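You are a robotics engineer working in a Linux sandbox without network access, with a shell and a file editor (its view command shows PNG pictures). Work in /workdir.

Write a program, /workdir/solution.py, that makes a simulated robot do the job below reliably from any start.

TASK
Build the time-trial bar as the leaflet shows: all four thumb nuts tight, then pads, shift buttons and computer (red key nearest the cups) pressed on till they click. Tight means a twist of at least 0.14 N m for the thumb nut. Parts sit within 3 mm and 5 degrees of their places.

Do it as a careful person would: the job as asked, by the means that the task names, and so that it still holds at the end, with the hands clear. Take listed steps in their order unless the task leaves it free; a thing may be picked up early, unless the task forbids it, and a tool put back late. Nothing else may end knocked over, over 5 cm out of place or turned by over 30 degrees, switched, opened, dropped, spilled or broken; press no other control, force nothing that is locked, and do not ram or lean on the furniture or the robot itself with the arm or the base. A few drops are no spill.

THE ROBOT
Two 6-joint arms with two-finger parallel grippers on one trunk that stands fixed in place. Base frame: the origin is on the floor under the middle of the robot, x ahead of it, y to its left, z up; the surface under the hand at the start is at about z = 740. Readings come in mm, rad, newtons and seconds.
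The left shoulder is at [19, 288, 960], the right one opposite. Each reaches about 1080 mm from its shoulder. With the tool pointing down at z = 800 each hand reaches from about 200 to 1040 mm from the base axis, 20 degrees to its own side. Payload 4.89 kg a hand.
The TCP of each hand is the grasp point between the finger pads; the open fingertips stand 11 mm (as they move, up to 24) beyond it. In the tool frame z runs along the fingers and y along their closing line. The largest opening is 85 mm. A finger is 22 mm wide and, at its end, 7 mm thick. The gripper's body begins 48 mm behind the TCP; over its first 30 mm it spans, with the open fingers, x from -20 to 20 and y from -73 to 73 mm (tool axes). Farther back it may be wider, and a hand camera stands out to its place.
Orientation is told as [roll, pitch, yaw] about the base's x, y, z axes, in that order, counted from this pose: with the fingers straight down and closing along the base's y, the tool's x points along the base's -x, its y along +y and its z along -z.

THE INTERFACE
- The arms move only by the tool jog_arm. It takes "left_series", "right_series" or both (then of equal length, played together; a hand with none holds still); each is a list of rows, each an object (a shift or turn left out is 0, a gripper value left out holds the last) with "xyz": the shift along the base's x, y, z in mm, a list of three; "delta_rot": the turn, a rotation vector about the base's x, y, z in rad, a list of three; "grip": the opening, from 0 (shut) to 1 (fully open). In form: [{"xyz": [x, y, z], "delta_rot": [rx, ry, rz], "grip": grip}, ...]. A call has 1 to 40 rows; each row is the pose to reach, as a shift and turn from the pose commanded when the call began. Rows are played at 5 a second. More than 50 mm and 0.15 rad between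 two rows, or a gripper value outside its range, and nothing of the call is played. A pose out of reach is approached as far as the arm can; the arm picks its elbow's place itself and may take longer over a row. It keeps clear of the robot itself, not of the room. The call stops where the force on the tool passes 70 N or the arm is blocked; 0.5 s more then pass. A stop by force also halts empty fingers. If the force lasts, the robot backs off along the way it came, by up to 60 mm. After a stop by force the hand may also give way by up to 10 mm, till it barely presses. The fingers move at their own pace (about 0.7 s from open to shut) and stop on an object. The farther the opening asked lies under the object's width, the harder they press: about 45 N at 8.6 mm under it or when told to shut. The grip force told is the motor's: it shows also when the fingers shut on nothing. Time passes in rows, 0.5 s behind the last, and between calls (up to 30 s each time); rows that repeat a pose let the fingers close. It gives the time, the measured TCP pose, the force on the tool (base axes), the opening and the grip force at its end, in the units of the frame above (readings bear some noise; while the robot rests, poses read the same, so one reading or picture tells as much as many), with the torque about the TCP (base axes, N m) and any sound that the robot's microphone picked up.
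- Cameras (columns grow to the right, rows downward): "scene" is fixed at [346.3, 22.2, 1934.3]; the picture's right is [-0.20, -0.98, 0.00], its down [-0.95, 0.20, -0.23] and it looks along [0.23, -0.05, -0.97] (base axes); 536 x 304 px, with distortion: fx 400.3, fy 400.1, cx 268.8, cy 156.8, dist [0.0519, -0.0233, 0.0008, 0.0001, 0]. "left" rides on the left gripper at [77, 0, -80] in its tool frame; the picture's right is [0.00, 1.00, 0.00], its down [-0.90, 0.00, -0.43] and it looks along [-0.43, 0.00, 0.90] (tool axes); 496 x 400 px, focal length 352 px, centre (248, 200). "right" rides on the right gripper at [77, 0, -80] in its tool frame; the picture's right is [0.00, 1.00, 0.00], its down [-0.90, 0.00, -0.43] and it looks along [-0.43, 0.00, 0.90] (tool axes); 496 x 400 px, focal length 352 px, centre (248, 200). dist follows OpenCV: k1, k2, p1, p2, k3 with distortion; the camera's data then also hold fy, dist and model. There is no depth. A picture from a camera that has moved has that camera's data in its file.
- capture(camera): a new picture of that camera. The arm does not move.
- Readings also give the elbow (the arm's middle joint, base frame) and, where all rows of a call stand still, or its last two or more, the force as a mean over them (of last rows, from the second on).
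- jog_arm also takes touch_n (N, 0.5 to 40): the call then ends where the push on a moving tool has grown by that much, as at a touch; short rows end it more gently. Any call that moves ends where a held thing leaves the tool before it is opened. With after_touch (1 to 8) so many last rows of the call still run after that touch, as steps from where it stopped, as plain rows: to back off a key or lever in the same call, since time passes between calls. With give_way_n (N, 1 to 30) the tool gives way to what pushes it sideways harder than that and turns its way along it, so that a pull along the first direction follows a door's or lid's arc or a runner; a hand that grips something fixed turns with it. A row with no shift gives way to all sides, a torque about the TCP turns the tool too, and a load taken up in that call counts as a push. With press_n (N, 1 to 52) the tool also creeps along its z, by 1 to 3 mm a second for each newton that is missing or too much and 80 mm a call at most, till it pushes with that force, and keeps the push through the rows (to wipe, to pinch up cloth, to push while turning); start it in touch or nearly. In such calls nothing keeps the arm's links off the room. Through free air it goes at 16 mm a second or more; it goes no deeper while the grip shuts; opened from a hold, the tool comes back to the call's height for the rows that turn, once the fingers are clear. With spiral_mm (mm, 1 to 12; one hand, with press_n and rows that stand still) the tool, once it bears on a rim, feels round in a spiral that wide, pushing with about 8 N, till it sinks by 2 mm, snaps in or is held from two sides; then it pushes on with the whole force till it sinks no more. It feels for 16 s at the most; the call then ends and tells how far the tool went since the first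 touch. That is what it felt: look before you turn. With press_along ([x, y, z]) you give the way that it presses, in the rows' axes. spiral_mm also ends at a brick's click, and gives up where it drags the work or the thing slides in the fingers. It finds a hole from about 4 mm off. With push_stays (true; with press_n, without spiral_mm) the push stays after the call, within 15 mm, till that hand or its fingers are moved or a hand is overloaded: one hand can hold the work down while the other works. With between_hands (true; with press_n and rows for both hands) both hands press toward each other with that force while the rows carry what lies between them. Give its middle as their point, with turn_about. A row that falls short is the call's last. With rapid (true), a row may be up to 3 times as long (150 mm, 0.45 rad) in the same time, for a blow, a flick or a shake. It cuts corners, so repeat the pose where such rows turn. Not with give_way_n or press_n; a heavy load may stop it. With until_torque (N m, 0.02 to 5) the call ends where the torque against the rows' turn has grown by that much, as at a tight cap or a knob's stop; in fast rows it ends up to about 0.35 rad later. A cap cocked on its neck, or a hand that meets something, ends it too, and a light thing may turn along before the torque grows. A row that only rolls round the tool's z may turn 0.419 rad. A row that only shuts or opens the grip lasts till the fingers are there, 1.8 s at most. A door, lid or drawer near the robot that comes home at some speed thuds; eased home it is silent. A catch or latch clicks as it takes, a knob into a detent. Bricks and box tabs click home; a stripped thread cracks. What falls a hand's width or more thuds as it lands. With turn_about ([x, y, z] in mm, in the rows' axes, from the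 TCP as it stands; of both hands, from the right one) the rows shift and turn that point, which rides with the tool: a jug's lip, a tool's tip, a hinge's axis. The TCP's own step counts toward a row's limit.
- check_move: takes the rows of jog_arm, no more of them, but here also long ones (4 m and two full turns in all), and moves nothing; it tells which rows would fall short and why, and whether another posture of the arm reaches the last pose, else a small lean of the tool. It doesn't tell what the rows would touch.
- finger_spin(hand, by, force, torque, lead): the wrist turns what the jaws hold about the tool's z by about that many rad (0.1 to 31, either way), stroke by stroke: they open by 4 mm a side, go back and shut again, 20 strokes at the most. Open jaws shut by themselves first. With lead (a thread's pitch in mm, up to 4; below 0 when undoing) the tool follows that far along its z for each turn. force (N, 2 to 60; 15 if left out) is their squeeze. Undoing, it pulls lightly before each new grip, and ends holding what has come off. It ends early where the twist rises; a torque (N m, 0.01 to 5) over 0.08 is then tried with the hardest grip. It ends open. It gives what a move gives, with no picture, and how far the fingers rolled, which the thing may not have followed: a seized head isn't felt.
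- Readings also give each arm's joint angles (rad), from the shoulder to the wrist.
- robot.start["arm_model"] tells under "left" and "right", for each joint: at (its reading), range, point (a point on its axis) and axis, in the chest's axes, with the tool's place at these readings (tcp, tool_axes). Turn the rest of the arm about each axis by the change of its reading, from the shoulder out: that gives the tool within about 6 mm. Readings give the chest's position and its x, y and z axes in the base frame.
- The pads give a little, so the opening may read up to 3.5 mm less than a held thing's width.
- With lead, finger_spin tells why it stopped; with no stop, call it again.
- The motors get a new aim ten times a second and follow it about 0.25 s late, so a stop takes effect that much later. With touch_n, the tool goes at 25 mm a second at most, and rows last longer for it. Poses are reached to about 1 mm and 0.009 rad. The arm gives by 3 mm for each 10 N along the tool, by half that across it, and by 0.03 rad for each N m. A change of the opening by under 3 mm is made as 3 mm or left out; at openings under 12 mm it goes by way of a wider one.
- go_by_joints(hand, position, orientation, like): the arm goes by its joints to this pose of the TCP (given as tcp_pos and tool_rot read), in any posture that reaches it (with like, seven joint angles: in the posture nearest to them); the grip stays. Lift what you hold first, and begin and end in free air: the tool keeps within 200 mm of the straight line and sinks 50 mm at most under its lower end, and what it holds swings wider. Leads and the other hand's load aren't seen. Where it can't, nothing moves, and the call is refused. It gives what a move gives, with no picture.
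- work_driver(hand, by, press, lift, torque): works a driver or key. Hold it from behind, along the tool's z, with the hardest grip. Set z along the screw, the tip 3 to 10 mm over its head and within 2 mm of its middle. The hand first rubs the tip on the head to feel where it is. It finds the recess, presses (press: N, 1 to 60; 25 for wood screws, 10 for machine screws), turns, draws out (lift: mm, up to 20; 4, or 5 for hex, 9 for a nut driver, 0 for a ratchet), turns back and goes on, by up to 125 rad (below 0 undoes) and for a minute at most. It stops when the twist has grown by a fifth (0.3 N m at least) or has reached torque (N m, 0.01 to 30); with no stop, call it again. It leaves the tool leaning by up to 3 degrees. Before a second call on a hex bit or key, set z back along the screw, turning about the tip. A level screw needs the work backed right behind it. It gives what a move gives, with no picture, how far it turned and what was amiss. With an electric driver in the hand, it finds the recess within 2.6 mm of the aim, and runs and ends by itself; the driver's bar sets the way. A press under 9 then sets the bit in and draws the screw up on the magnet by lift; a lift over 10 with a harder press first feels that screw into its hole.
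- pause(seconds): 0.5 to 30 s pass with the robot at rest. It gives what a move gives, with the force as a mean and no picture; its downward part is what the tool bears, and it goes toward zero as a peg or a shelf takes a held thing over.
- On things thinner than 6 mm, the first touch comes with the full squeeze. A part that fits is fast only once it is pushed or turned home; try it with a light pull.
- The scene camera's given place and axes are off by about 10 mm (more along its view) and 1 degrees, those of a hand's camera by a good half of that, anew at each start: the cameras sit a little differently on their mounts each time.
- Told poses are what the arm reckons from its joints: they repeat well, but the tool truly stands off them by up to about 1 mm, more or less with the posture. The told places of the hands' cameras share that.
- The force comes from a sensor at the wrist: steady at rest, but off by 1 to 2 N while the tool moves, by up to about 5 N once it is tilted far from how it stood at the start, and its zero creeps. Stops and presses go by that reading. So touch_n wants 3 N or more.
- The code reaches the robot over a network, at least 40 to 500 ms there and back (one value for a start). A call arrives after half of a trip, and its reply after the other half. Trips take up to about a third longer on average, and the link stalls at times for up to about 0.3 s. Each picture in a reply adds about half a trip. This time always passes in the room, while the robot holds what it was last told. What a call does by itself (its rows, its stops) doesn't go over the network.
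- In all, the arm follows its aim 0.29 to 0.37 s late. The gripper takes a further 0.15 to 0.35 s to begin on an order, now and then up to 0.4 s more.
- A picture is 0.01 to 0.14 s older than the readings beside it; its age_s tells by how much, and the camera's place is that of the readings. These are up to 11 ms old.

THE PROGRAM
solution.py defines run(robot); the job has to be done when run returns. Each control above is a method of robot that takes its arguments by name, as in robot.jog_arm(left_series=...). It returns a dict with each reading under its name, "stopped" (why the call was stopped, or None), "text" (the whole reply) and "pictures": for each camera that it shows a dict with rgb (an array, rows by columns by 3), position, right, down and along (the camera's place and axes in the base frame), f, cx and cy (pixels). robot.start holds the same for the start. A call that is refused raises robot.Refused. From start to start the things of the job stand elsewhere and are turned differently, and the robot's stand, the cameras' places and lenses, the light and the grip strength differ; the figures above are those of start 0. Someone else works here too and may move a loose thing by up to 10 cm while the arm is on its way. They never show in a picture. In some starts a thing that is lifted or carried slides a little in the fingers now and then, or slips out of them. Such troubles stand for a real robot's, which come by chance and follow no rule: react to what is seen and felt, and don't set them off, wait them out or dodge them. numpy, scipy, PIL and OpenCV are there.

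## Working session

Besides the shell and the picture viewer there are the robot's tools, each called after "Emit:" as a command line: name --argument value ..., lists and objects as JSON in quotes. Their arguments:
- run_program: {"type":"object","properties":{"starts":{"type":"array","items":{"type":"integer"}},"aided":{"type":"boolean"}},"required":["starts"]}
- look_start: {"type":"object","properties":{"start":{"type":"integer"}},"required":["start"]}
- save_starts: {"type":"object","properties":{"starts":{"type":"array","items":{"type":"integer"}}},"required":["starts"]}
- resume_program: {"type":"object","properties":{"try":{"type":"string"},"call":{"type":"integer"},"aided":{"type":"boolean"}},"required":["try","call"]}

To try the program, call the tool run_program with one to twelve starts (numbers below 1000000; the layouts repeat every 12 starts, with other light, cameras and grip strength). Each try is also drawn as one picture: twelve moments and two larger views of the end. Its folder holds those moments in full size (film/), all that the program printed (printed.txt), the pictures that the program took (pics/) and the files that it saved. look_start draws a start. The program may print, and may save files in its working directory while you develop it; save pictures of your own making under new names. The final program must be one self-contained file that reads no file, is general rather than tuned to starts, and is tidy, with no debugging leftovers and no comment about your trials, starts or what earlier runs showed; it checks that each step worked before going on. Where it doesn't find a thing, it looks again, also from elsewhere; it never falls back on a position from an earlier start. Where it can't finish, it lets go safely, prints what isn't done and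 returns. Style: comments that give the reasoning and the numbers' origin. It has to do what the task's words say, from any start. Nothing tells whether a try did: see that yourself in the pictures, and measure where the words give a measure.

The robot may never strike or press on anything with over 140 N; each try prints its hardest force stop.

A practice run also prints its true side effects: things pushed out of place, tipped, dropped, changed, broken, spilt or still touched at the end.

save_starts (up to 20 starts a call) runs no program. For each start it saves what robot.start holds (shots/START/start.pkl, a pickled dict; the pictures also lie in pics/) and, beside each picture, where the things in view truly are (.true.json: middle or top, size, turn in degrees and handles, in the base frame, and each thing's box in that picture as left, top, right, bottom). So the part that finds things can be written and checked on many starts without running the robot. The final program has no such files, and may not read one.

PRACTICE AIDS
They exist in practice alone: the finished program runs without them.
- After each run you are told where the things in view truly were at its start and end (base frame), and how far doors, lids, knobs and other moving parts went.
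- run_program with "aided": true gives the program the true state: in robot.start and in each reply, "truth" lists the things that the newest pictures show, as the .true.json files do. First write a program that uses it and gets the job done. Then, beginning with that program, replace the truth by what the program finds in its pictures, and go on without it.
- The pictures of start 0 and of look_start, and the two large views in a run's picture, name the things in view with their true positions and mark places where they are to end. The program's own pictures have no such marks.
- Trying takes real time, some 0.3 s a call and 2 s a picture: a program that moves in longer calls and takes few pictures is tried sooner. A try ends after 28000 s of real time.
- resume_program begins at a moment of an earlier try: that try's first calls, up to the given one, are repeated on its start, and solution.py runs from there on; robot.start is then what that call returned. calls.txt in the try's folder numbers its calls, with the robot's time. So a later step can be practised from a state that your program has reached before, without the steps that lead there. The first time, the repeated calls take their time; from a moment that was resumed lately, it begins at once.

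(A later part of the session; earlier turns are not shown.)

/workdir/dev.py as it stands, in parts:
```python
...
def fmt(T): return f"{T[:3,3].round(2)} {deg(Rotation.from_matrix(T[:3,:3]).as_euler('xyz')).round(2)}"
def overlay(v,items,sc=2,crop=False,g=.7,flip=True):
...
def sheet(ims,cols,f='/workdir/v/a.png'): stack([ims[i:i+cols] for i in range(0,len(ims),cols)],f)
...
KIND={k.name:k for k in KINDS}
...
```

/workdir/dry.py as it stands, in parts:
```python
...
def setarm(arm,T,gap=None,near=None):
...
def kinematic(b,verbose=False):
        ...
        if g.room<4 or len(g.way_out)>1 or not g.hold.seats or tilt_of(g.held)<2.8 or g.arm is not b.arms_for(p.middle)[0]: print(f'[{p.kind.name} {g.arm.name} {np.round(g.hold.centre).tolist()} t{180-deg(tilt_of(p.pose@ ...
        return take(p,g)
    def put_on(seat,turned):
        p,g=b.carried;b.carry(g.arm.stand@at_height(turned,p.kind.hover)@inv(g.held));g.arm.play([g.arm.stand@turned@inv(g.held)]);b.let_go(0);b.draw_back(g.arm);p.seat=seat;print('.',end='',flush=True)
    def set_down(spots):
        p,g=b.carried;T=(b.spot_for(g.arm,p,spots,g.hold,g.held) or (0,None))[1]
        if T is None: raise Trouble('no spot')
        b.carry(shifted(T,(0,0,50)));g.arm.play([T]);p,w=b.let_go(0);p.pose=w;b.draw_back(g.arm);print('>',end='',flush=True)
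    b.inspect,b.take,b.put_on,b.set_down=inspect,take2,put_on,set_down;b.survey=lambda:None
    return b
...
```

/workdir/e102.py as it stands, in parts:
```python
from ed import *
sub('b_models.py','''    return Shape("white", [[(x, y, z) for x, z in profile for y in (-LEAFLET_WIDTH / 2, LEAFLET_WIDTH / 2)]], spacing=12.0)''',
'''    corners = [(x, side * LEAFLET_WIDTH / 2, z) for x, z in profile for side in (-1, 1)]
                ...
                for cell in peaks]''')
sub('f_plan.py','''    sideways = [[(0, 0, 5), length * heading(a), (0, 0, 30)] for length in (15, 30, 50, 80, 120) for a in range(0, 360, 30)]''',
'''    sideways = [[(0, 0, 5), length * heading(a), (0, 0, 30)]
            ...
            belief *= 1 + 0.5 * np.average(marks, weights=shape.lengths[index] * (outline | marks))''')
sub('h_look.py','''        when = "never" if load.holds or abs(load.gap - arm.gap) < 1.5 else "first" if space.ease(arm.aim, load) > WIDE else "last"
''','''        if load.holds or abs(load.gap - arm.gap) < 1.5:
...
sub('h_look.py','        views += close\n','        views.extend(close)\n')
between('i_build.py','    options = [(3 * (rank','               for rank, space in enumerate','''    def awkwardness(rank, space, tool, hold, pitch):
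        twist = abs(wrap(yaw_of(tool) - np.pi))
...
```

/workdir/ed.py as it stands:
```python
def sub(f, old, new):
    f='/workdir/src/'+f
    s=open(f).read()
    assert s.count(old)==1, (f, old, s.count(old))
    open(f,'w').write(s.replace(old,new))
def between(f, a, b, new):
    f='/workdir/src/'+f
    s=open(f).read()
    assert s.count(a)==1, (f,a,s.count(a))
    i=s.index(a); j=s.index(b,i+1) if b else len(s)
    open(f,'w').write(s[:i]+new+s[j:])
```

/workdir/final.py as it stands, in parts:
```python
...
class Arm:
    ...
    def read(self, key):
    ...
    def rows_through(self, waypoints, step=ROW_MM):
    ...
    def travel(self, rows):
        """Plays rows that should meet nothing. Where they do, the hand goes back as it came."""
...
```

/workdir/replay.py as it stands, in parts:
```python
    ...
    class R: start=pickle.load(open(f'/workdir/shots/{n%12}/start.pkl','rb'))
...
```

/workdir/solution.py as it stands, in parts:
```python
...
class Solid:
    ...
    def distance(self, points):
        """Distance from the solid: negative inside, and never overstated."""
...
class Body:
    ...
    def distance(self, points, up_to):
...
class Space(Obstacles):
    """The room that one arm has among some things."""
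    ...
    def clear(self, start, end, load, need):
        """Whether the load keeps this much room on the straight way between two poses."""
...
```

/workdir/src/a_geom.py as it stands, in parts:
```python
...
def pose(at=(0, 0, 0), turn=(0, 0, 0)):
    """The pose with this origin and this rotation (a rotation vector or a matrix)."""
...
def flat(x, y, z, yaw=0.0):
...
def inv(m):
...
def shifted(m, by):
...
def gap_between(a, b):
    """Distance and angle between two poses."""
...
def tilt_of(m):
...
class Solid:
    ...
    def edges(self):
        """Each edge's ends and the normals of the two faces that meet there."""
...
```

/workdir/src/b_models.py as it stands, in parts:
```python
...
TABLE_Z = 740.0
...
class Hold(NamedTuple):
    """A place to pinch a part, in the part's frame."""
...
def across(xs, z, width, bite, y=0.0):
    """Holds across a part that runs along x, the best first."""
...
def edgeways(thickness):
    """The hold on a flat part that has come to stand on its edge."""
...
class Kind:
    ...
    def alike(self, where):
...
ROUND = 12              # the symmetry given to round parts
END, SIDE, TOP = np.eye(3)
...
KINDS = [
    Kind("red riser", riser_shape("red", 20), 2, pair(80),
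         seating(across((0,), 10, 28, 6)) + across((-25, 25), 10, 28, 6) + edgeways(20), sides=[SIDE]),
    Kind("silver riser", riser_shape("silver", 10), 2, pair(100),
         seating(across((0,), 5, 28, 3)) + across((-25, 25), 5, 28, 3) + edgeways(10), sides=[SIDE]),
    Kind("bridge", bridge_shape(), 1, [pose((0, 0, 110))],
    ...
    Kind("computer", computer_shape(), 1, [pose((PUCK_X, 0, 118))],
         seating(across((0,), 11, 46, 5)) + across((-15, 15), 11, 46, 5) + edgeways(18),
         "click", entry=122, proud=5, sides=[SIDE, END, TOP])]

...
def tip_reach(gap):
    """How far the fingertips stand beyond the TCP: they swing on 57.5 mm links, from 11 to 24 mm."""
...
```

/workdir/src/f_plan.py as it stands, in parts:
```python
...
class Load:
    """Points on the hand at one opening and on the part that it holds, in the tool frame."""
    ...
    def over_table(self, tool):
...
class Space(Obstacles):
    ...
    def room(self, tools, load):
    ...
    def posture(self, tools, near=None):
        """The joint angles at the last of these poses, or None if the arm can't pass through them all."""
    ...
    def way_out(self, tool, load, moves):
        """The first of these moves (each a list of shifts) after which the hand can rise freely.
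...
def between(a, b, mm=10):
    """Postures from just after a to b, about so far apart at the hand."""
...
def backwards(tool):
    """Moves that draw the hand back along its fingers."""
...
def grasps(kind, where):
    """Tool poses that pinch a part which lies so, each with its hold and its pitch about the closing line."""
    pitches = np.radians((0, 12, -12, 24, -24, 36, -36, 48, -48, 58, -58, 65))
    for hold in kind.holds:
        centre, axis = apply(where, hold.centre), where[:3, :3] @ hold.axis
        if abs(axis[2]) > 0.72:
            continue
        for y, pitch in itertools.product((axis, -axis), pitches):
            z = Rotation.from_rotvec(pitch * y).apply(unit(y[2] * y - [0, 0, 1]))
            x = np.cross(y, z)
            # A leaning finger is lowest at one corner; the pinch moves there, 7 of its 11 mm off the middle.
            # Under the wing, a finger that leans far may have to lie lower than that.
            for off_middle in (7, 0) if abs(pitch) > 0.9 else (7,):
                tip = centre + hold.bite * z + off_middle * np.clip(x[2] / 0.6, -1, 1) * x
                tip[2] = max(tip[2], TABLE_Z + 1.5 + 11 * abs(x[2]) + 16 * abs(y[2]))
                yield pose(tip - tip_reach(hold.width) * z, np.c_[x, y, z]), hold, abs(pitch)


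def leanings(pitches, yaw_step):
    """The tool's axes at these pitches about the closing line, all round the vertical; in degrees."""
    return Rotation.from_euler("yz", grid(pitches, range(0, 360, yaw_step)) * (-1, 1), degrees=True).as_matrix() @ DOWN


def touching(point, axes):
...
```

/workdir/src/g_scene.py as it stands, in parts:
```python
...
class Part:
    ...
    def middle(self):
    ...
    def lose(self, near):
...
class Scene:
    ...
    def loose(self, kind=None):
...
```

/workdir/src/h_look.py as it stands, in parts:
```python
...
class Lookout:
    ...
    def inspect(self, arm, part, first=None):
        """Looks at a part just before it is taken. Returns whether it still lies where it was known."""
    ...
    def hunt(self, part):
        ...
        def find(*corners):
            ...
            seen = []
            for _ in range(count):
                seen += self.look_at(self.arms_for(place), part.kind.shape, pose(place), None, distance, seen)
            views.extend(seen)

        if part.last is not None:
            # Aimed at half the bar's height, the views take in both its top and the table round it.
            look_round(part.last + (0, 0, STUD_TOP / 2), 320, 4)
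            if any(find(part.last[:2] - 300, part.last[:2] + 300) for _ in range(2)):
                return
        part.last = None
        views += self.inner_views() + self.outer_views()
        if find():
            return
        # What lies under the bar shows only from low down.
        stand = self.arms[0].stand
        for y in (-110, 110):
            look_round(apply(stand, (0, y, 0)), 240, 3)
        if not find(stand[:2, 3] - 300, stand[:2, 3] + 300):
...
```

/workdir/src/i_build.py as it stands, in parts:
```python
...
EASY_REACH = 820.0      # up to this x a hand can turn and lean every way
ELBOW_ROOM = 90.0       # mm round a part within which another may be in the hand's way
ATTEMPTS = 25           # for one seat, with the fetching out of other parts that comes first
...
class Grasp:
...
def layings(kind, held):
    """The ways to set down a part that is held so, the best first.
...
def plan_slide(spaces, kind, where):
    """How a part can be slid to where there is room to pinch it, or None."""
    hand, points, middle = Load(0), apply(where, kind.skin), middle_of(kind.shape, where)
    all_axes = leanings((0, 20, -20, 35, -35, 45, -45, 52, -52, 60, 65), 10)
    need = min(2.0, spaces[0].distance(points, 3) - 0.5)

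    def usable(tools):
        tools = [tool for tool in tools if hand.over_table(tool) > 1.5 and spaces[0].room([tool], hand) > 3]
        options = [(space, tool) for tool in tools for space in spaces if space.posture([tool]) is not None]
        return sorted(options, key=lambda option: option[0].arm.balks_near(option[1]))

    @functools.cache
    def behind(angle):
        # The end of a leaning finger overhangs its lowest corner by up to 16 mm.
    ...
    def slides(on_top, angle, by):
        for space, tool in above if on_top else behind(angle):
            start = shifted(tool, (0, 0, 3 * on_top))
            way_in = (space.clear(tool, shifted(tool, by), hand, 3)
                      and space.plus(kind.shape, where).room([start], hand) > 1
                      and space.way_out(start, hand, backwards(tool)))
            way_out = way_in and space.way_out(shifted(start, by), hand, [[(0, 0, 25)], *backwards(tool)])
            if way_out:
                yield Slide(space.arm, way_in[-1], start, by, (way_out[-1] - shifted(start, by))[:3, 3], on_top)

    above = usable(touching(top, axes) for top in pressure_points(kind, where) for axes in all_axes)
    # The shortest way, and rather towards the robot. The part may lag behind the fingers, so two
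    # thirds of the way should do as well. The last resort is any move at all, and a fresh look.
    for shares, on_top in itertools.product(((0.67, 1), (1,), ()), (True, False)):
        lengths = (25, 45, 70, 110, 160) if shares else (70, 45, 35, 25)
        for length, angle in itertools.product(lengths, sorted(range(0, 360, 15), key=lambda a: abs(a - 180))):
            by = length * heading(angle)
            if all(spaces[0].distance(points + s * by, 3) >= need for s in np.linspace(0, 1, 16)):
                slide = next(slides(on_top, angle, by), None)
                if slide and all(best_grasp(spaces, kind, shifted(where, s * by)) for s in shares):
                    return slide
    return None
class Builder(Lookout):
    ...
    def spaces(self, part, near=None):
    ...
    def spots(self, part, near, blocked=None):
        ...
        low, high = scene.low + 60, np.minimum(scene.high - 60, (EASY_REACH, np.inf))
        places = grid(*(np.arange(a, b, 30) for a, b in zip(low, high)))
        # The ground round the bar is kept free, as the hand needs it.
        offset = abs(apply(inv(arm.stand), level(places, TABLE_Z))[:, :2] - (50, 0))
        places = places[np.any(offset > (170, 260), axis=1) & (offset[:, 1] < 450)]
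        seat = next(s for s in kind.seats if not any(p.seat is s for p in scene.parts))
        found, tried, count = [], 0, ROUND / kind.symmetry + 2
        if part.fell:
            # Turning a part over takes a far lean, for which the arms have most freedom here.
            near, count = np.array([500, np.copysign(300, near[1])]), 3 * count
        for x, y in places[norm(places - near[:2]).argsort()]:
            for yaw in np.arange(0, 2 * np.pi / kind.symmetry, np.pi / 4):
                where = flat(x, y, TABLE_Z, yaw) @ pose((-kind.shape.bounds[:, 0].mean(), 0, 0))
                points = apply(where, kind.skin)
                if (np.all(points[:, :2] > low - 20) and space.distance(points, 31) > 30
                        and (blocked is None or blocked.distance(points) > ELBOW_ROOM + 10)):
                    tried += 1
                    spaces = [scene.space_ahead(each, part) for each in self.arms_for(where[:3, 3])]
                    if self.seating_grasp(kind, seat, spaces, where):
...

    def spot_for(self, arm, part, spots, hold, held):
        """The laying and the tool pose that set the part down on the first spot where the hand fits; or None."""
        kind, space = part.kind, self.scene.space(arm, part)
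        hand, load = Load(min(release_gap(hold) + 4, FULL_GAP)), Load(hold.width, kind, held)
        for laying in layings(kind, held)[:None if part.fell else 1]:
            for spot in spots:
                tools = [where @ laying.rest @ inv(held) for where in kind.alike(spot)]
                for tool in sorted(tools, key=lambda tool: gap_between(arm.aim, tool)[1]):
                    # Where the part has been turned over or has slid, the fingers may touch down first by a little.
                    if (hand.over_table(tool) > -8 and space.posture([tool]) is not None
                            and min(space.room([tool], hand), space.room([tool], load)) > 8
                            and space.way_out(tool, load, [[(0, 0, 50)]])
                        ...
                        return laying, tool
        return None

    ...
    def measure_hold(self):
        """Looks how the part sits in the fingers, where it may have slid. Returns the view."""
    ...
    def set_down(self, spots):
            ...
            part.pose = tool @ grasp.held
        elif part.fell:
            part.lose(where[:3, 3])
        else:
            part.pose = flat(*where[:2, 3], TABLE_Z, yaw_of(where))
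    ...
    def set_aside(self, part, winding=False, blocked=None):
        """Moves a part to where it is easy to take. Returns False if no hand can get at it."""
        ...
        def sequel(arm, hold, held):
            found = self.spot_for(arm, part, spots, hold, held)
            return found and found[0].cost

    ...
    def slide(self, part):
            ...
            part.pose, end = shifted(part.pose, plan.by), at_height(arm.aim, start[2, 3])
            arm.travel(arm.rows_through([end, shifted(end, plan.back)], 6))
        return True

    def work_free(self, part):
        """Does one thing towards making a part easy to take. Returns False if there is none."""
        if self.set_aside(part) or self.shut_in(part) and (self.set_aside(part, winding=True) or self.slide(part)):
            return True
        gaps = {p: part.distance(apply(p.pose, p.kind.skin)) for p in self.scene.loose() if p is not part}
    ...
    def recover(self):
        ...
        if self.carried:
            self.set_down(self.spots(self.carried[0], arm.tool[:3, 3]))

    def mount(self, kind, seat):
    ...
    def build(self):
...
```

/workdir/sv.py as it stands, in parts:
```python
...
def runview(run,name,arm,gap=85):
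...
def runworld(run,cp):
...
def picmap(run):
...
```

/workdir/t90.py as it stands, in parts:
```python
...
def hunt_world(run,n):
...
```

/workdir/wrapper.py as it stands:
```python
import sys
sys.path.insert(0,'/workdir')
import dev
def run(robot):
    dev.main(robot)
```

View /workdir/v/a.png

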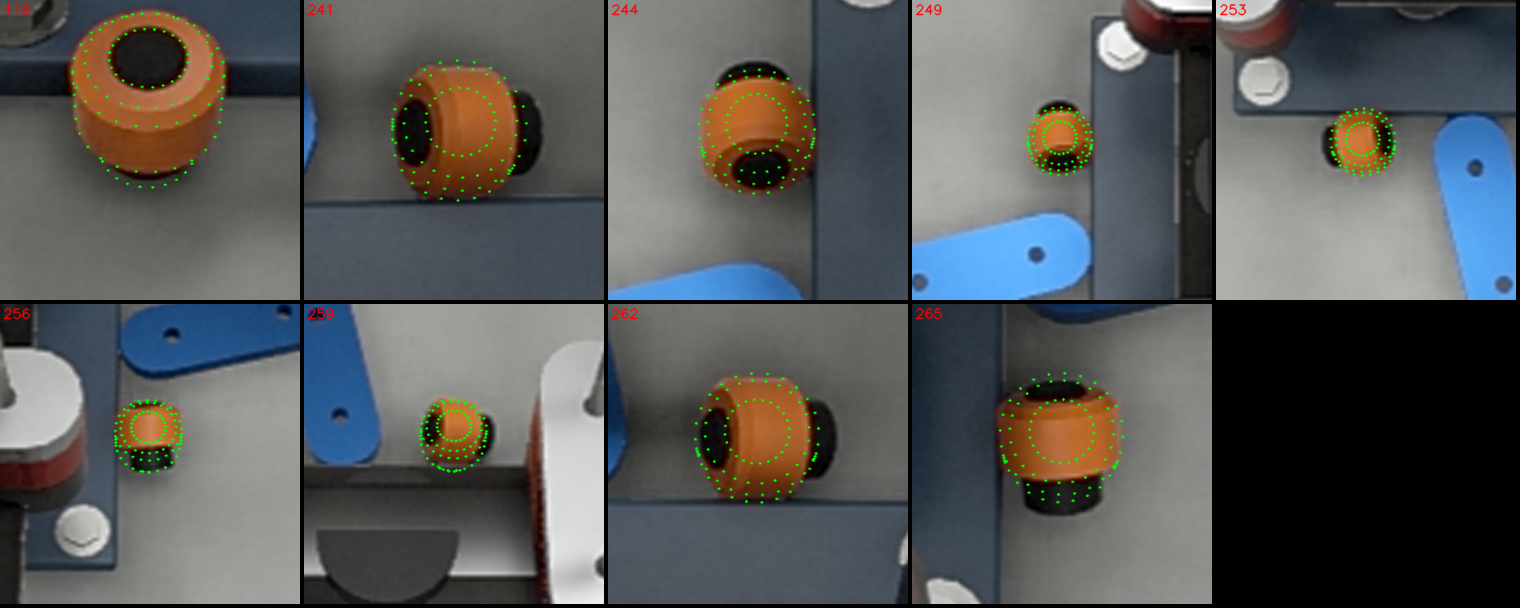

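```bash
cd /workdir && python3 replay.py 042_start115 >/dev/null; cat > t96.py <<'EOF'
from drops import *
run='042_start115';b=runworld(run,0);sc=b.scene;P=lambda n:[p for p in sc.parts if p.kind.name==n];pm=picmap(run);R=b.arms[1];S=R.stand
for k in KINDS[:7]:
    for p,s in zip(P(k.name),k.seats): p.pose=None;p.seat=s
vs={c:runview(run,pm[c],R,85 if c==814 else 23) for c in (814,825,830)}
if __name__=='__main__':
  for p in sc.loose(): print(p.kind.name,fmt(p.pose))
  for c,v in vs.items(): print(c,fmt(v.tool))
  sheet([np.ascontiguousarray(v.rgb[:,:,::-1]) for v in vs.values()],3)
EOF
python3 t96.py; sed -n '812,862p' runs/042_start115/calls.txt | awk '{printf "%s:%s:%s ",$1,$2,$4}'
```

```text
shift button [705.21 179.98 740.41] [ 0.02  0.01 -1.88]
shift button [ 966.67 -191.24  739.6 ] [ 0.   -0.01 -7.7 ]
computer [ 881.01 -295.99  739.97] [ 0.01 -0.02 82.55]
814 [ 947.58 -217.07  838.78] [-179.97   23.76 -127.65]
825 [ 817.01  120.33 1003.41] [-179.94   23.88 -179.96]
830 [819.   120.13 984.32] [179.9   24.   179.81]
812:2184.9:jog_arm 813:2188.7:jog_arm 814:2189.1:capture 815:2189.8:check_move 816:2191.6:jog_arm 817:2192.8:jog_arm 818:2194.6:jog_arm 819:2195.0:check_move 820:2198.8:jog_arm 821:2200.7:jog_arm 822:2202.7:jog_arm 823:2203.2:check_move 824:2207.2:jog_arm 825:2207.6:capture 826:2209.2:jog_arm 827:2210.6:jog_arm 828:2212.0:jog_arm 829:2213.4:jog_arm 830:2213.8:capture 831:2215.7:jog_arm 832:2216.2:check_move 833:2218.2:jog_arm 834:2219.8:jog_arm 835:2221.4:jog_arm 836:2223.0:jog_arm 837:2224.5:jog_arm 838:2226.0:jog_arm 839:2227.5:jog_arm 840:2229.1:jog_arm 841:2230.6:jog_arm 842:2232.1:jog_arm 843:2233.6:jog_arm 844:2235.1:jog_arm 845:2236.6:jog_arm 846:2238.1:jog_arm 847:2239.6:jog_arm 848:2241.2:jog_arm 849:2242.7:jog_arm 850:2244.3:jog_arm 851:2245.8:jog_arm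 852:2247.4:jog_arm 853:2249.0:jog_arm 854:2250.6:jog_arm 855:2252.2:jog_arm 856:2253.7:jog_arm 857:2255.3:jog_arm 858:2259.0:jog_arm 859:2260.6:jog_arm 860:2262.6:jog_arm 861:2263.1:check_move 862:2268.6:jog_arm 
```

View /workdir/v/a.png

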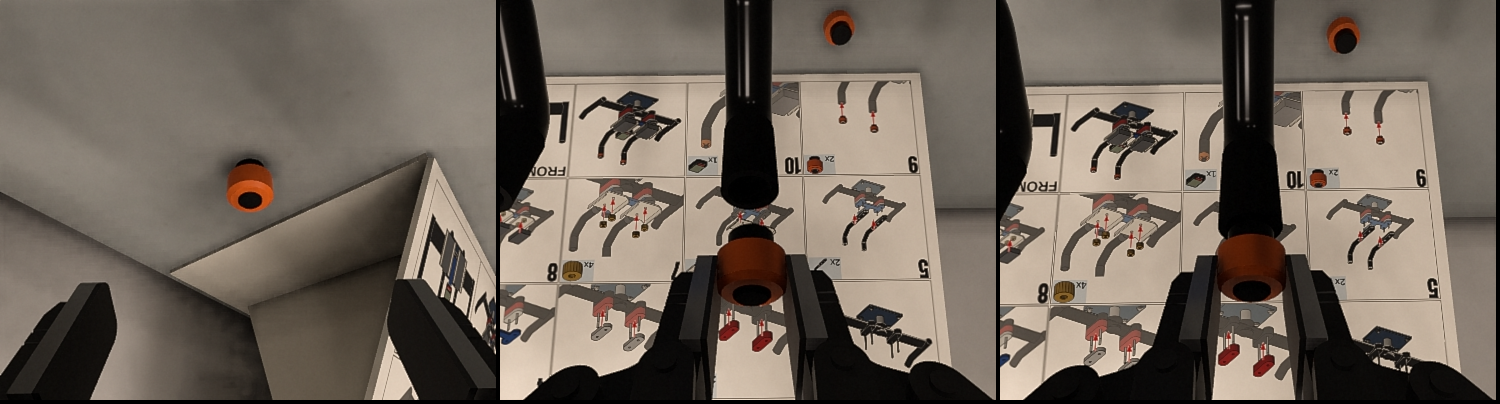

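```bash
cd /workdir && cat > t97.py <<'EOF'
from t96 import *
from dry import setarm
part=max(P('shift button'),key=lambda p:p.middle[0]);other=min(P('shift button'),key=lambda p:p.middle[0]);other.pose=flat(845,192,740);kind=part.kind
tool,hold,_=min(grasps(kind,part.pose),key=lambda g:gap_between(g[0],vs[814].tool)[1]);held=inv(tool)@part.pose;print(fmt(tool),fmt(held))
g=Grasp(R,hold,held,30,[],[],5);b.carried=(part,g);b.taken=held;part.pose=None;part.held=True
for c in (825,830):
    R.look=lambda:vs[c]
    try: b.measure_hold()
    except Trouble as e: print(e)
    print(c,fmt(g.held))
setarm(R,vs[830].tool,23)
spots=b.spots(part,R.tool[:3,3]);print([fmt(s) for s in spots]);print([(round(l.cost,1)) for l in layings(kind,g.held)])
print(b.spot_for(R,part,spots,g.hold,g.held))
space=sc.space(R,part);hand=Load(33);load=Load(23.2,kind,g.held)
for spot in spots:
  for w in kind.alike(spot)[::2]:
    T=w@layings(kind,g.held)[0].rest@inv(g.held);print(round(hand.over_table(T),1),space.posture([T]) is not None,round(space.room([T],hand)),bool(space.way_out(T,load,[[(0,0,50)]])),bool(space.way_out(T,hand,backwards(T)[:1])),end=' | ')
  print()
EOF
python3 t97.py
```

```text
[ 964.3  -194.3   774.96] [-179.99   24.   -127.7 ] [10.84  0.   33.88] [ 158.92  -11.73 -117.81]
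  held 0.86 [-0.04 -0.15 -0.04] [-0.43 -0.03 -0.03]
825 [11.   -0.04 33.86] [ 158.49  -11.69 -117.8 ]
  held 0.71 [-0.86 -1.47 -0.02] [ 0.53 -0.35 -0.01]
830 [12.4   0.01 33.21] [ 159.48  -11.4  -117.93]
['[802.5 350.  740. ] [0. 0. 0.]', '[772.5 350.  740. ] [0. 0. 0.]', '[742.5 350.  740. ] [0. 0. 0.]']
[np.float64(0.0)]
None
9.5 False -8 False False | 9.5 False 15 False False | 9.5 False 16 False False | 9.5 False 16 False False | 9.5 False 16 False False | 9.5 False 16 False False | 
9.5 False -8 False False | 9.5 False 16 False False | 9.5 False 16 False False | 9.5 False 16 False False | 9.5 False 16 False False | 9.5 False 16 False False | 
9.5 False -8 False False | 9.5 False -6 False False | 9.5 False 16 False False | 9.5 False 16 False False | 9.5 False 16 False False | 9.5 False 16 False False | 
```

```bash
cd /workdir && cat > e103.py <<'EOF'
from ed import *
# off-centre pinches
between('f_plan.py','            # A leaning finger is lowest at one corner;','def leanings(','''            # A leaning finger is lowest at one corner; the pinch moves there, 7 of its 11 mm off the middle.
            # Under the wing, a finger that leans far may have to lie lower than that.
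            options = [(off * np.clip(x[2] / 0.6, -1, 1), hold) for off in ((7, 0) if abs(pitch) > 0.9 else (7,))]
            if kind.symmetry == ROUND and abs(pitch) < 0.5:
                # A small part that lies against something is taken with the fingers' edges.
                options += [(off, hold._replace(seats=False)) for off in (7, -7)]
            for off_middle, each in options:
                tip = centre + hold.bite * z + off_middle * x
                tip[2] = max(tip[2], TABLE_Z + 1.5 + 11 * abs(x[2]) + 16 * abs(y[2]))
                yield pose(tip - tip_reach(hold.width) * z, np.c_[x, y, z]), each, abs(pitch)


''')
sub('h_look.py','''            if any(find(part.last[:2] - 300, part.last[:2] + 300) for _ in range(2)):
                return
''','''            for _ in range(2 if part.fell else 3):
                if find(part.last[:2] - 300, part.last[:2] + 300):
                    return
                if not part.fell:
                    # Whatever has moved it may have knocked it over.
                    part.fell, scene.decoys = True, []
''')
sub('i_build.py','''    for shares, on_top in itertools.product(((0.67, 1), (1,), ()), (True, False)):''',
'''    # The round parts are rather pushed low down, as a drag on their tops may tip them.
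    sides = (False, True) if kind.symmetry == ROUND else (True, False)
    for shares, on_top in itertools.product(((0.67, 1), (1,), ()), sides):''')
sub('i_build.py','''            arm.travel(arm.rows_through([end, shifted(end, plan.back)], 6))
''','''            arm.travel(arm.rows_through([end, shifted(end, plan.back)], 6))
            if part.kind.symmetry == ROUND:
                part.fell = True        # it may have tipped or rolled
                part.lose(part.middle)
            else:
                self.inspect(arm, part)
''')
sub('i_build.py','def spot_for(self, arm, part, spots, hold, held):','def spot_for(self, arm, part, spots, hold, held, any_way=True):')
sub('i_build.py','layings(kind, held)[:None if part.fell else 1]:','layings(kind, held)[:None if any_way else 1]:')
sub('i_build.py','found = self.spot_for(arm, part, spots, hold, held)\n','found = self.spot_for(arm, part, spots, hold, held, any_way=part.fell)\n')
sub('i_build.py','''        elif part.fell:
            part.lose(where[:3, 3])
''','''        elif part.fell or tilt_of(where) > 0.15:
            part.fell = True
            part.lose(where[:3, 3])
''')
sub('i_build.py','''            self.set_down(self.spots(self.carried[0], arm.tool[:3, 3]))
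''','''            # The nearest spots may be out of this arm's reach.
            places = arm.tool[:3, 3], np.multiply(HANDY, (1, arm.side))
            self.set_down([spot for place in places for spot in self.spots(self.carried[0], place)])
''')
sub('i_build.py','''            # Turning a part over takes a far lean, for which the arms have most freedom here.
            near, count = np.array([500, np.copysign(300, near[1])]), 3 * count
''','''            # Turning a part over takes a far lean.
            near, count = np.multiply(HANDY, (1, np.copysign(1, near[1]))), 3 * count
''')
sub('i_build.py','ELBOW_ROOM = 90.0 ','HANDY = (500.0, 300.0)  # x and y, to its own side, at which it has most freedom\nELBOW_ROOM = 90.0 ')
EOF
python3 e103.py; sed -i 's/p,w=b.let_go(0);p.pose=w;/p,w=b.let_go(0);p.pose=w;p.fell=False;/' dry.py
python3 - <<'EOF'
s=open('/workdir/dry.py').read()
s=s.replace("    b.inspect,b.take,b.put_on,b.set_down=","""    lose=Part.lose
    def hunt(p): p.pose=flat(*p.last);p.last=None;print('H',end='')
    b.hunt=hunt
    b.inspect,b.take,b.put_on,b.set_down=""")
open('/workdir/dry.py','w').write(s)
EOF
cat > t98.py <<'EOF'
from dry import *
b=kinematic(runworld(sys.argv[1],0),False);t0=time.time()
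try: b.build()
except Trouble as e: print('FAIL',e)
print(time.time()-t0)
EOF
timeout 500 python3 t98.py 042_start112 | cut -c1-300 &
cat > t99.py <<'EOF'
from t90 import *
b,part=hunt_world('041_start110',2504);S=b.arms[0].stand;run='041_start110';pm=picmap(run);R=b.arms[1]
part.pose=pose((781.7,-101.7,769.6),Rotation.from_euler('xyz',(-128.7,0,-86.9),degrees=True).as_matrix())
print([(p.kind.name,fmt(p.pose)) for p in b.scene.loose()],[fmt(T) for _,T in b.scene.leaflets],fmt(S))
sheet([overlay(runview(run,pm[c],R),[(part.kind.shape,part.pose)],sc=1) for c in (2520,2523,2526) if c in pm],3)
EOF
python3 t99.py; wait
```

```text
[('pad', '[975.79 393.69 766.82] [-60.76  -9.8  -95.8 ]'), ('computer', '[ 781.7 -101.7  769.6] [-128.7    0.   -86.9]')] ['[780.53  81.46 739.9 ] [0.5  0.02 2.02]', '[ 794.56 -615.98  742.21] [ 0.21 -0.13  1.39]', '[ 990.35 -437.97  739.53] [-0.05 -0.02 -0.2 ]'] [551.74  65.61 739.82] [ 0.02 -0.18 -0.09]
    drag pad [ 772.2  -107.3   739.62] [-0.07 -0.06 78.31] right [794.31 -86.83 787.17] [-180.    0. -110.] [ 22.5  -38.97   0.  ] True
      dragged [0. 0. 7.] [ 0.  0. -0.] [0. 0. 0.] None
....[shift button right [0, 0, 15] t12 r5.2]>..........>    drag pad [ 794.7  -146.27  739.62] [-0.07 -0.06 78.31] right [ 816.81 -125.8   787.17] [180.   0. -90.] [-24.15  -6.47   0.  ] True
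      dragged [0. 0. 7.] [0. 0. 0.] [0. 0. 0.] None
[pad right [-25.0, 0.0, 12.0] t58 r7.5]>.[shift button right [0, 0, 15] t24 r7.5]..[computer right [0.0, 0.0, 11.0] t24 r7.6]>.88.36710047721863
```

View /workdir/v/a.png

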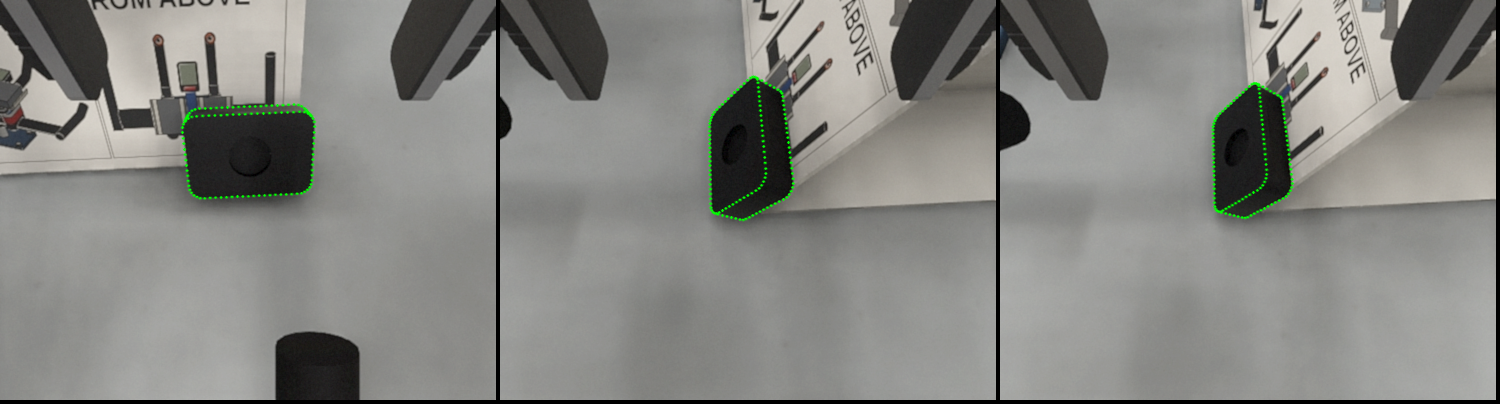

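```bash
cd /workdir && cat > e104.py <<'EOF'
from ed import *
sub('b_models.py','''across((-15, 15), 11, 46, 5) + edgeways(18),''','''across((-15, 15), 11, 46, 5) + edgeways(18)
         + [Hold((0, 0, 9), END, 68, 3)],''')
between('i_build.py','            start = shifted(tool, (0, 0, 3 * on_top))','            way_out = way_in and space.way_out(shifted(start','''            # On a sloping top the fingertips touch sooner than at the point aimed at.
            starts = (shifted(tool, (0, 0, z)) for z in (range(3, 21, 3) if on_top else [0]))
            start = next((each for each in starts if alone.room([each], hand) > 1), None)
            way_in = (start is not None and space.clear(tool, shifted(tool, by), hand, 3)
                      and space.way_out(start, hand, backwards(tool)))
''')
sub('i_build.py','''    need = min(2.0, spaces[0].distance(points, 3) - 0.5)
''','''    need, alone = min(2.0, spaces[0].distance(points, 3) - 0.5), Space(spaces[0].arm, [(kind.shape, where)])
''')
EOF
python3 e104.py; cat >> t99.py <<'EOF'
b.scene.loose(KIND['pad'])[0].pose=None
kinematic(b);part.fell=True;T=part.pose.copy()
t0=time.time();p=plan_slide(b.spaces(part),part.kind,part.pose);print(p and (fmt(p.start),p.by,p.on_top),time.time()-t0)
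print(b.set_aside(part),fmt(part.pose))
EOF
python3 t99.py | tail -3; cp wrapper.py solution.py
```

```text
[('pad', '[975.79 393.69 766.82] [-60.76  -9.8  -95.8 ]'), ('computer', '[ 781.7 -101.7  769.6] [-128.7    0.   -86.9]')] ['[780.53  81.46 739.9 ] [0.5  0.02 2.02]', '[ 794.56 -615.98  742.21] [ 0.21 -0.13  1.39]', '[ 990.35 -437.97  739.53] [-0.05 -0.02 -0.2 ]'] [551.74  65.61 739.82] [ 0.02 -0.18 -0.09]
('[ 781.56 -101.46  811.37] [180.   0. 180.]', array([-25.,   0.,   0.]), True) 1.2599127292633057
False [ 781.7 -101.7  769.6] [-128.7    0.   -86.9]
```

Emit:
run_program --starts '[112,115,116,117]'

```text
start 112: the program ran to its end; ended at 2167 s after 761 calls; force stops 0; side effects: none; picture: runs/043_start112/film.png
truly, at the start (base frame, mm): tall red riser middle [970.0, 417.0, 750.0], turned 106.0 degrees; tall red riser middle [860.0, -272.0, 750.0], turned 76.0 degrees; short silver riser middle [728.0, 421.0, 745.0], turned 143.0 degrees; short silver riser middle [739.0, -340.0, 745.0], turned -21.0 degrees; blue bridge middle [810.0, 101.0, 746.0], turned -76.0 degrees; bar extension middle [538.0, 145.0, 782.0], turned 176.0 degrees; bar extension middle [476.0, -140.0, 782.0], turned -11.0 degrees; white arm cup middle [663.0, 272.0, 750.0], turned -138.0 degrees; white arm cup middle [626.0, -346.0, 750.0], turned -90.0 degrees; thumb nut middle [519.0, 309.0, 746.0], turned 141.0 degrees; thumb nut middle [864.0, 349.0, 746.0], turned -138.0 degrees; grey arm pad middle [833.0, 262.0, 750.0], turned 24.0 degrees; orange shift button middle [760.0, -21.0, 752.0], turned -75.0 degrees; thumb nut middle [886.0, -120.0, 746.0], turned -144.0 degrees; thumb nut middle [593.0, 25.0, 746.0], turned -126.0 degrees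; grey arm pad middle [773.0, -107.0, 750.0], turned 168.0 degrees
truly, at the end (base frame, mm): tall red riser middle [700.0, 70.0, 830.0], turned 90.0 degrees; tall red riser middle [700.0, -40.0, 830.0], turned 90.0 degrees; short silver riser middle [700.0, 69.0, 845.0], turned 90.0 degrees; short silver riser middle [700.0, -40.0, 845.0], turned -90.0 degrees; blue bridge middle [733.0, 15.0, 856.0], turned -90.0 degrees; bar extension middle [764.0, 70.0, 900.0], turned -90.0 degrees; bar extension middle [764.0, -40.0, 900.0], turned -90.0 degrees; white arm cup middle [700.0, 69.0, 880.0], turned -90.0 degrees; white arm cup middle [701.0, -40.0, 880.0], turned -90.0 degrees; grey arm pad middle [700.0, 69.0, 884.0], turned 90.0 degrees; orange shift button middle [872.0, 70.0, 949.0], turned -90.0 degrees; thumb nut middle [678.0, -40.0, 880.0], turned -180.0 degrees; thumb nut middle [722.0, -40.0, 880.0], turned -108.0 degrees; grey arm pad middle [701.0, -40.0, 884.0], turned 91.0 degrees; orange shift button middle [872.0, -40.0, 949.0], turned -83.0 degrees; bike computer middle [792.0, 15.0, 867.0], turned -90.0 degrees
Trying again: the left arm was stopped: stopped in row 10 (left hand): the held thing left the tool; the commanded pose is now the measured one.
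The bar is built.

start 115: the program ran to its end; ended at 2239 s after 882 calls; force stops 0; side effects: none; picture: runs/043_start115/film.png
truly, at the start (base frame, mm): tall red riser middle [486.0, 203.0, 750.0], turned -131.0 degrees; tall red riser middle [500.0, -195.0, 750.0], turned -51.0 degrees; short silver riser middle [853.0, 558.0, 745.0], turned -119.0 degrees; short silver riser middle [515.0, -322.0, 745.0], turned 12.0 degrees; blue bridge middle [783.0, 47.0, 746.0], turned -96.0 degrees; bar extension middle [764.0, 322.0, 782.0], turned -91.0 degrees; bar extension middle [722.0, -170.0, 782.0], turned -107.0 degrees; white arm cup middle [646.0, 525.0, 750.0], turned -19.0 degrees; white arm cup middle [455.0, -15.0, 750.0], turned 124.0 degrees; thumb nut middle [453.0, 355.0, 746.0], turned -28.0 degrees; thumb nut middle [635.0, 273.0, 746.0], turned 38.0 degrees; grey arm pad middle [858.0, 464.0, 750.0], turned -69.0 degrees; orange shift button middle [705.0, 179.0, 752.0], turned 154.0 degrees; thumb nut middle [599.0, 166.0, 746.0], turned -57.0 degrees; thumb nut middle [853.0, -62.0, 746.0], turned -105.0 degrees; grey arm pad middle [764.0, -284.0, 750.0], turned -97.0 degrees
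truly, at the end (base frame, mm): blue bridge middle [683.0, 65.0, 856.0], turned -90.0 degrees; bar extension middle [714.0, 120.0, 900.0], turned -90.0 degrees; bar extension middle [714.0, 10.0, 900.0], turned -90.0 degrees; white arm cup middle [651.0, 120.0, 880.0], turned -90.0 degrees; white arm cup middle [651.0, 10.0, 880.0], turned 90.0 degrees; grey arm pad middle [651.0, 120.0, 884.0], turned -90.0 degrees; orange shift button middle [822.0, 119.0, 949.0], turned 163.0 degrees; grey arm pad middle [651.0, 10.0, 884.0], turned -90.0 degrees; orange shift button middle [822.0, 10.0, 949.0], turned 93.0 degrees; bike computer middle [742.0, 65.0, 867.0], turned -90.0 degrees
Trying again: the left arm was stopped: stopped in row 5 (left hand): the held thing left the tool; the commanded pose is now the measured one.
Trying again: the left arm was stopped: stopped in row 9 (left hand): the held thing left the tool; the commanded pose is now the measured one.
The bar is built.

start 116: the program ran to its end; ended at 2315 s after 852 calls; force stops 0; side effects: none; picture: runs/043_start116/film.png
truly, at the start (base frame, mm): tall red riser middle [727.0, 174.0, 750.0], turned -54.0 degrees; tall red riser middle [667.0, -230.0, 750.0], turned 167.0 degrees; short silver riser middle [619.0, 238.0, 745.0], turned -92.0 degrees; blue bridge middle [732.0, -22.0, 746.0], turned -87.0 degrees; bar extension middle [583.0, 447.0, 782.0], turned -105.0 degrees; bar extension middle [675.0, -340.0, 782.0], turned -83.0 degrees; white arm cup middle [424.0, 180.0, 750.0], turned 5.0 degrees; white arm cup middle [394.0, -390.0, 750.0], turned 78.0 degrees; thumb nut middle [647.0, 146.0, 746.0], turned -169.0 degrees; thumb nut middle [508.0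, -210.0, 746.0], turned 94.0 degrees; grey arm pad middle [805.0, 359.0, 750.0], turned 157.0 degrees; orange shift button middle [677.0, 308.0, 752.0], turned -49.0 degrees; thumb nut middle [560.0, 21.0, 746.0], turned -20.0 degrees; thumb nut middle [398.0, -280.0, 746.0], turned -25.0 degrees; grey arm pad middle [659.0, -424.0, 750.0], turned -92.0 degrees; orange shift button middle [513.0, 21.0, 752.0], turned 52.0 degrees
truly, at the end (base frame, mm): tall red riser middle [600.0, -30.0, 830.0], turned -90.0 degrees; tall red riser middle [600.0, -140.0, 830.0], turned 90.0 degrees; short silver riser middle [600.0, -140.0, 845.0], turned -90.0 degrees; blue bridge middle [633.0, -86.0, 856.0], turned -90.0 degrees; bar extension middle [664.0, -139.0, 900.0], turned -89.0 degrees; bar extension middle [663.0, -30.0, 900.0], turned -90.0 degrees; white arm cup middle [601.0, -30.0, 880.0], turned 90.0 degrees; white arm cup middle [600.0, -140.0, 880.0], turned 90.0 degrees; grey arm pad middle [601.0, -30.0, 884.0], turned 90.0 degrees; orange shift button middle [772.0, -30.0, 949.0], turned -43.0 degrees; grey arm pad middle [600.0, -140.0, 884.0], turned -90.0 degrees; orange shift button middle [772.0, -137.0, 949.0], turned 77.0 degrees; bike computer middle [692.0, -86.0, 867.0], turned -90.0 degrees
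Trying again: the left arm was stopped: stopped in row 5 (left hand): the held thing left the tool; the commanded pose is now the measured one.
Trying again: the left arm was stopped: stopped in row 4 (left hand): the held thing left the tool; the commanded pose is now the measured one.
The bar is built.

start 117: the program ran to its end; ended at 1813 s after 827 calls; force stops 0; side effects: none; picture: runs/043_start117/film.png
truly, at the start (base frame, mm): tall red riser middle [514.0, 75.0, 750.0], turned -24.0 degrees; tall red riser middle [448.0, -175.0, 750.0], turned -127.0 degrees; short silver riser middle [768.0, 246.0, 745.0], turned -145.0 degrees; short silver riser middle [751.0, -470.0, 745.0], turned 88.0 degrees; blue bridge middle [744.0, -10.0, 746.0], turned -88.0 degrees; bar extension middle [505.0, 334.0, 782.0], turned 57.0 degrees; bar extension middle [750.0, -262.0, 782.0], turned -96.0 degrees; white arm cup middle [823.0, 362.0, 750.0], turned 159.0 degrees; white arm cup middle [537.0, -285.0, 750.0], turned -96.0 degrees; thumb nut middle [517.0, 151.0, 746.0], turned 8.0 degrees; thumb nut middle [536.0, -204.0, 746.0], turned 23.0 degrees; grey arm pad middle [657.0, 125.0, 750.0], turned -100.0 degrees; orange shift button middle [700.0, 320.0, 752.0], turned -66.0 degrees; thumb nut middle [444.0, -277.0, 746.0], turned 28.0 degrees; thumb nut middle [713.0, -128.0, 746.0], turned -8.0 degrees; grey arm pad middle [710.0, -356.0, 750.0], turned -70.0 degrees
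truly, at the end (base frame, mm): tall red riser middle [600.0, -40.0, 830.0], turned -90.0 degrees; short silver riser middle [600.0, -40.0, 845.0], turned -90.0 degrees; blue bridge middle [633.0, 15.0, 856.0], turned -90.0 degrees; bar extension middle [663.0, 70.0, 900.0], turned -90.0 degrees; bar extension middle [663.0, -40.0, 900.0], turned -90.0 degrees; white arm cup middle [601.0, 70.0, 880.0], turned 90.0 degrees; white arm cup middle [601.0, -40.0, 880.0], turned -90.0 degrees; grey arm pad middle [601.0, 70.0, 884.0], turned -90.0 degrees; orange shift button middle [772.0, 70.0, 949.0], turned -62.0 degrees; grey arm pad middle [601.0, -40.0, 884.0], turned -89.0 degrees; orange shift button middle [772.0, -39.0, 949.0], turned -112.0 degrees; bike computer middle [692.0, 15.0, 867.0], turned -90.0 degrees
The bar is built.
```

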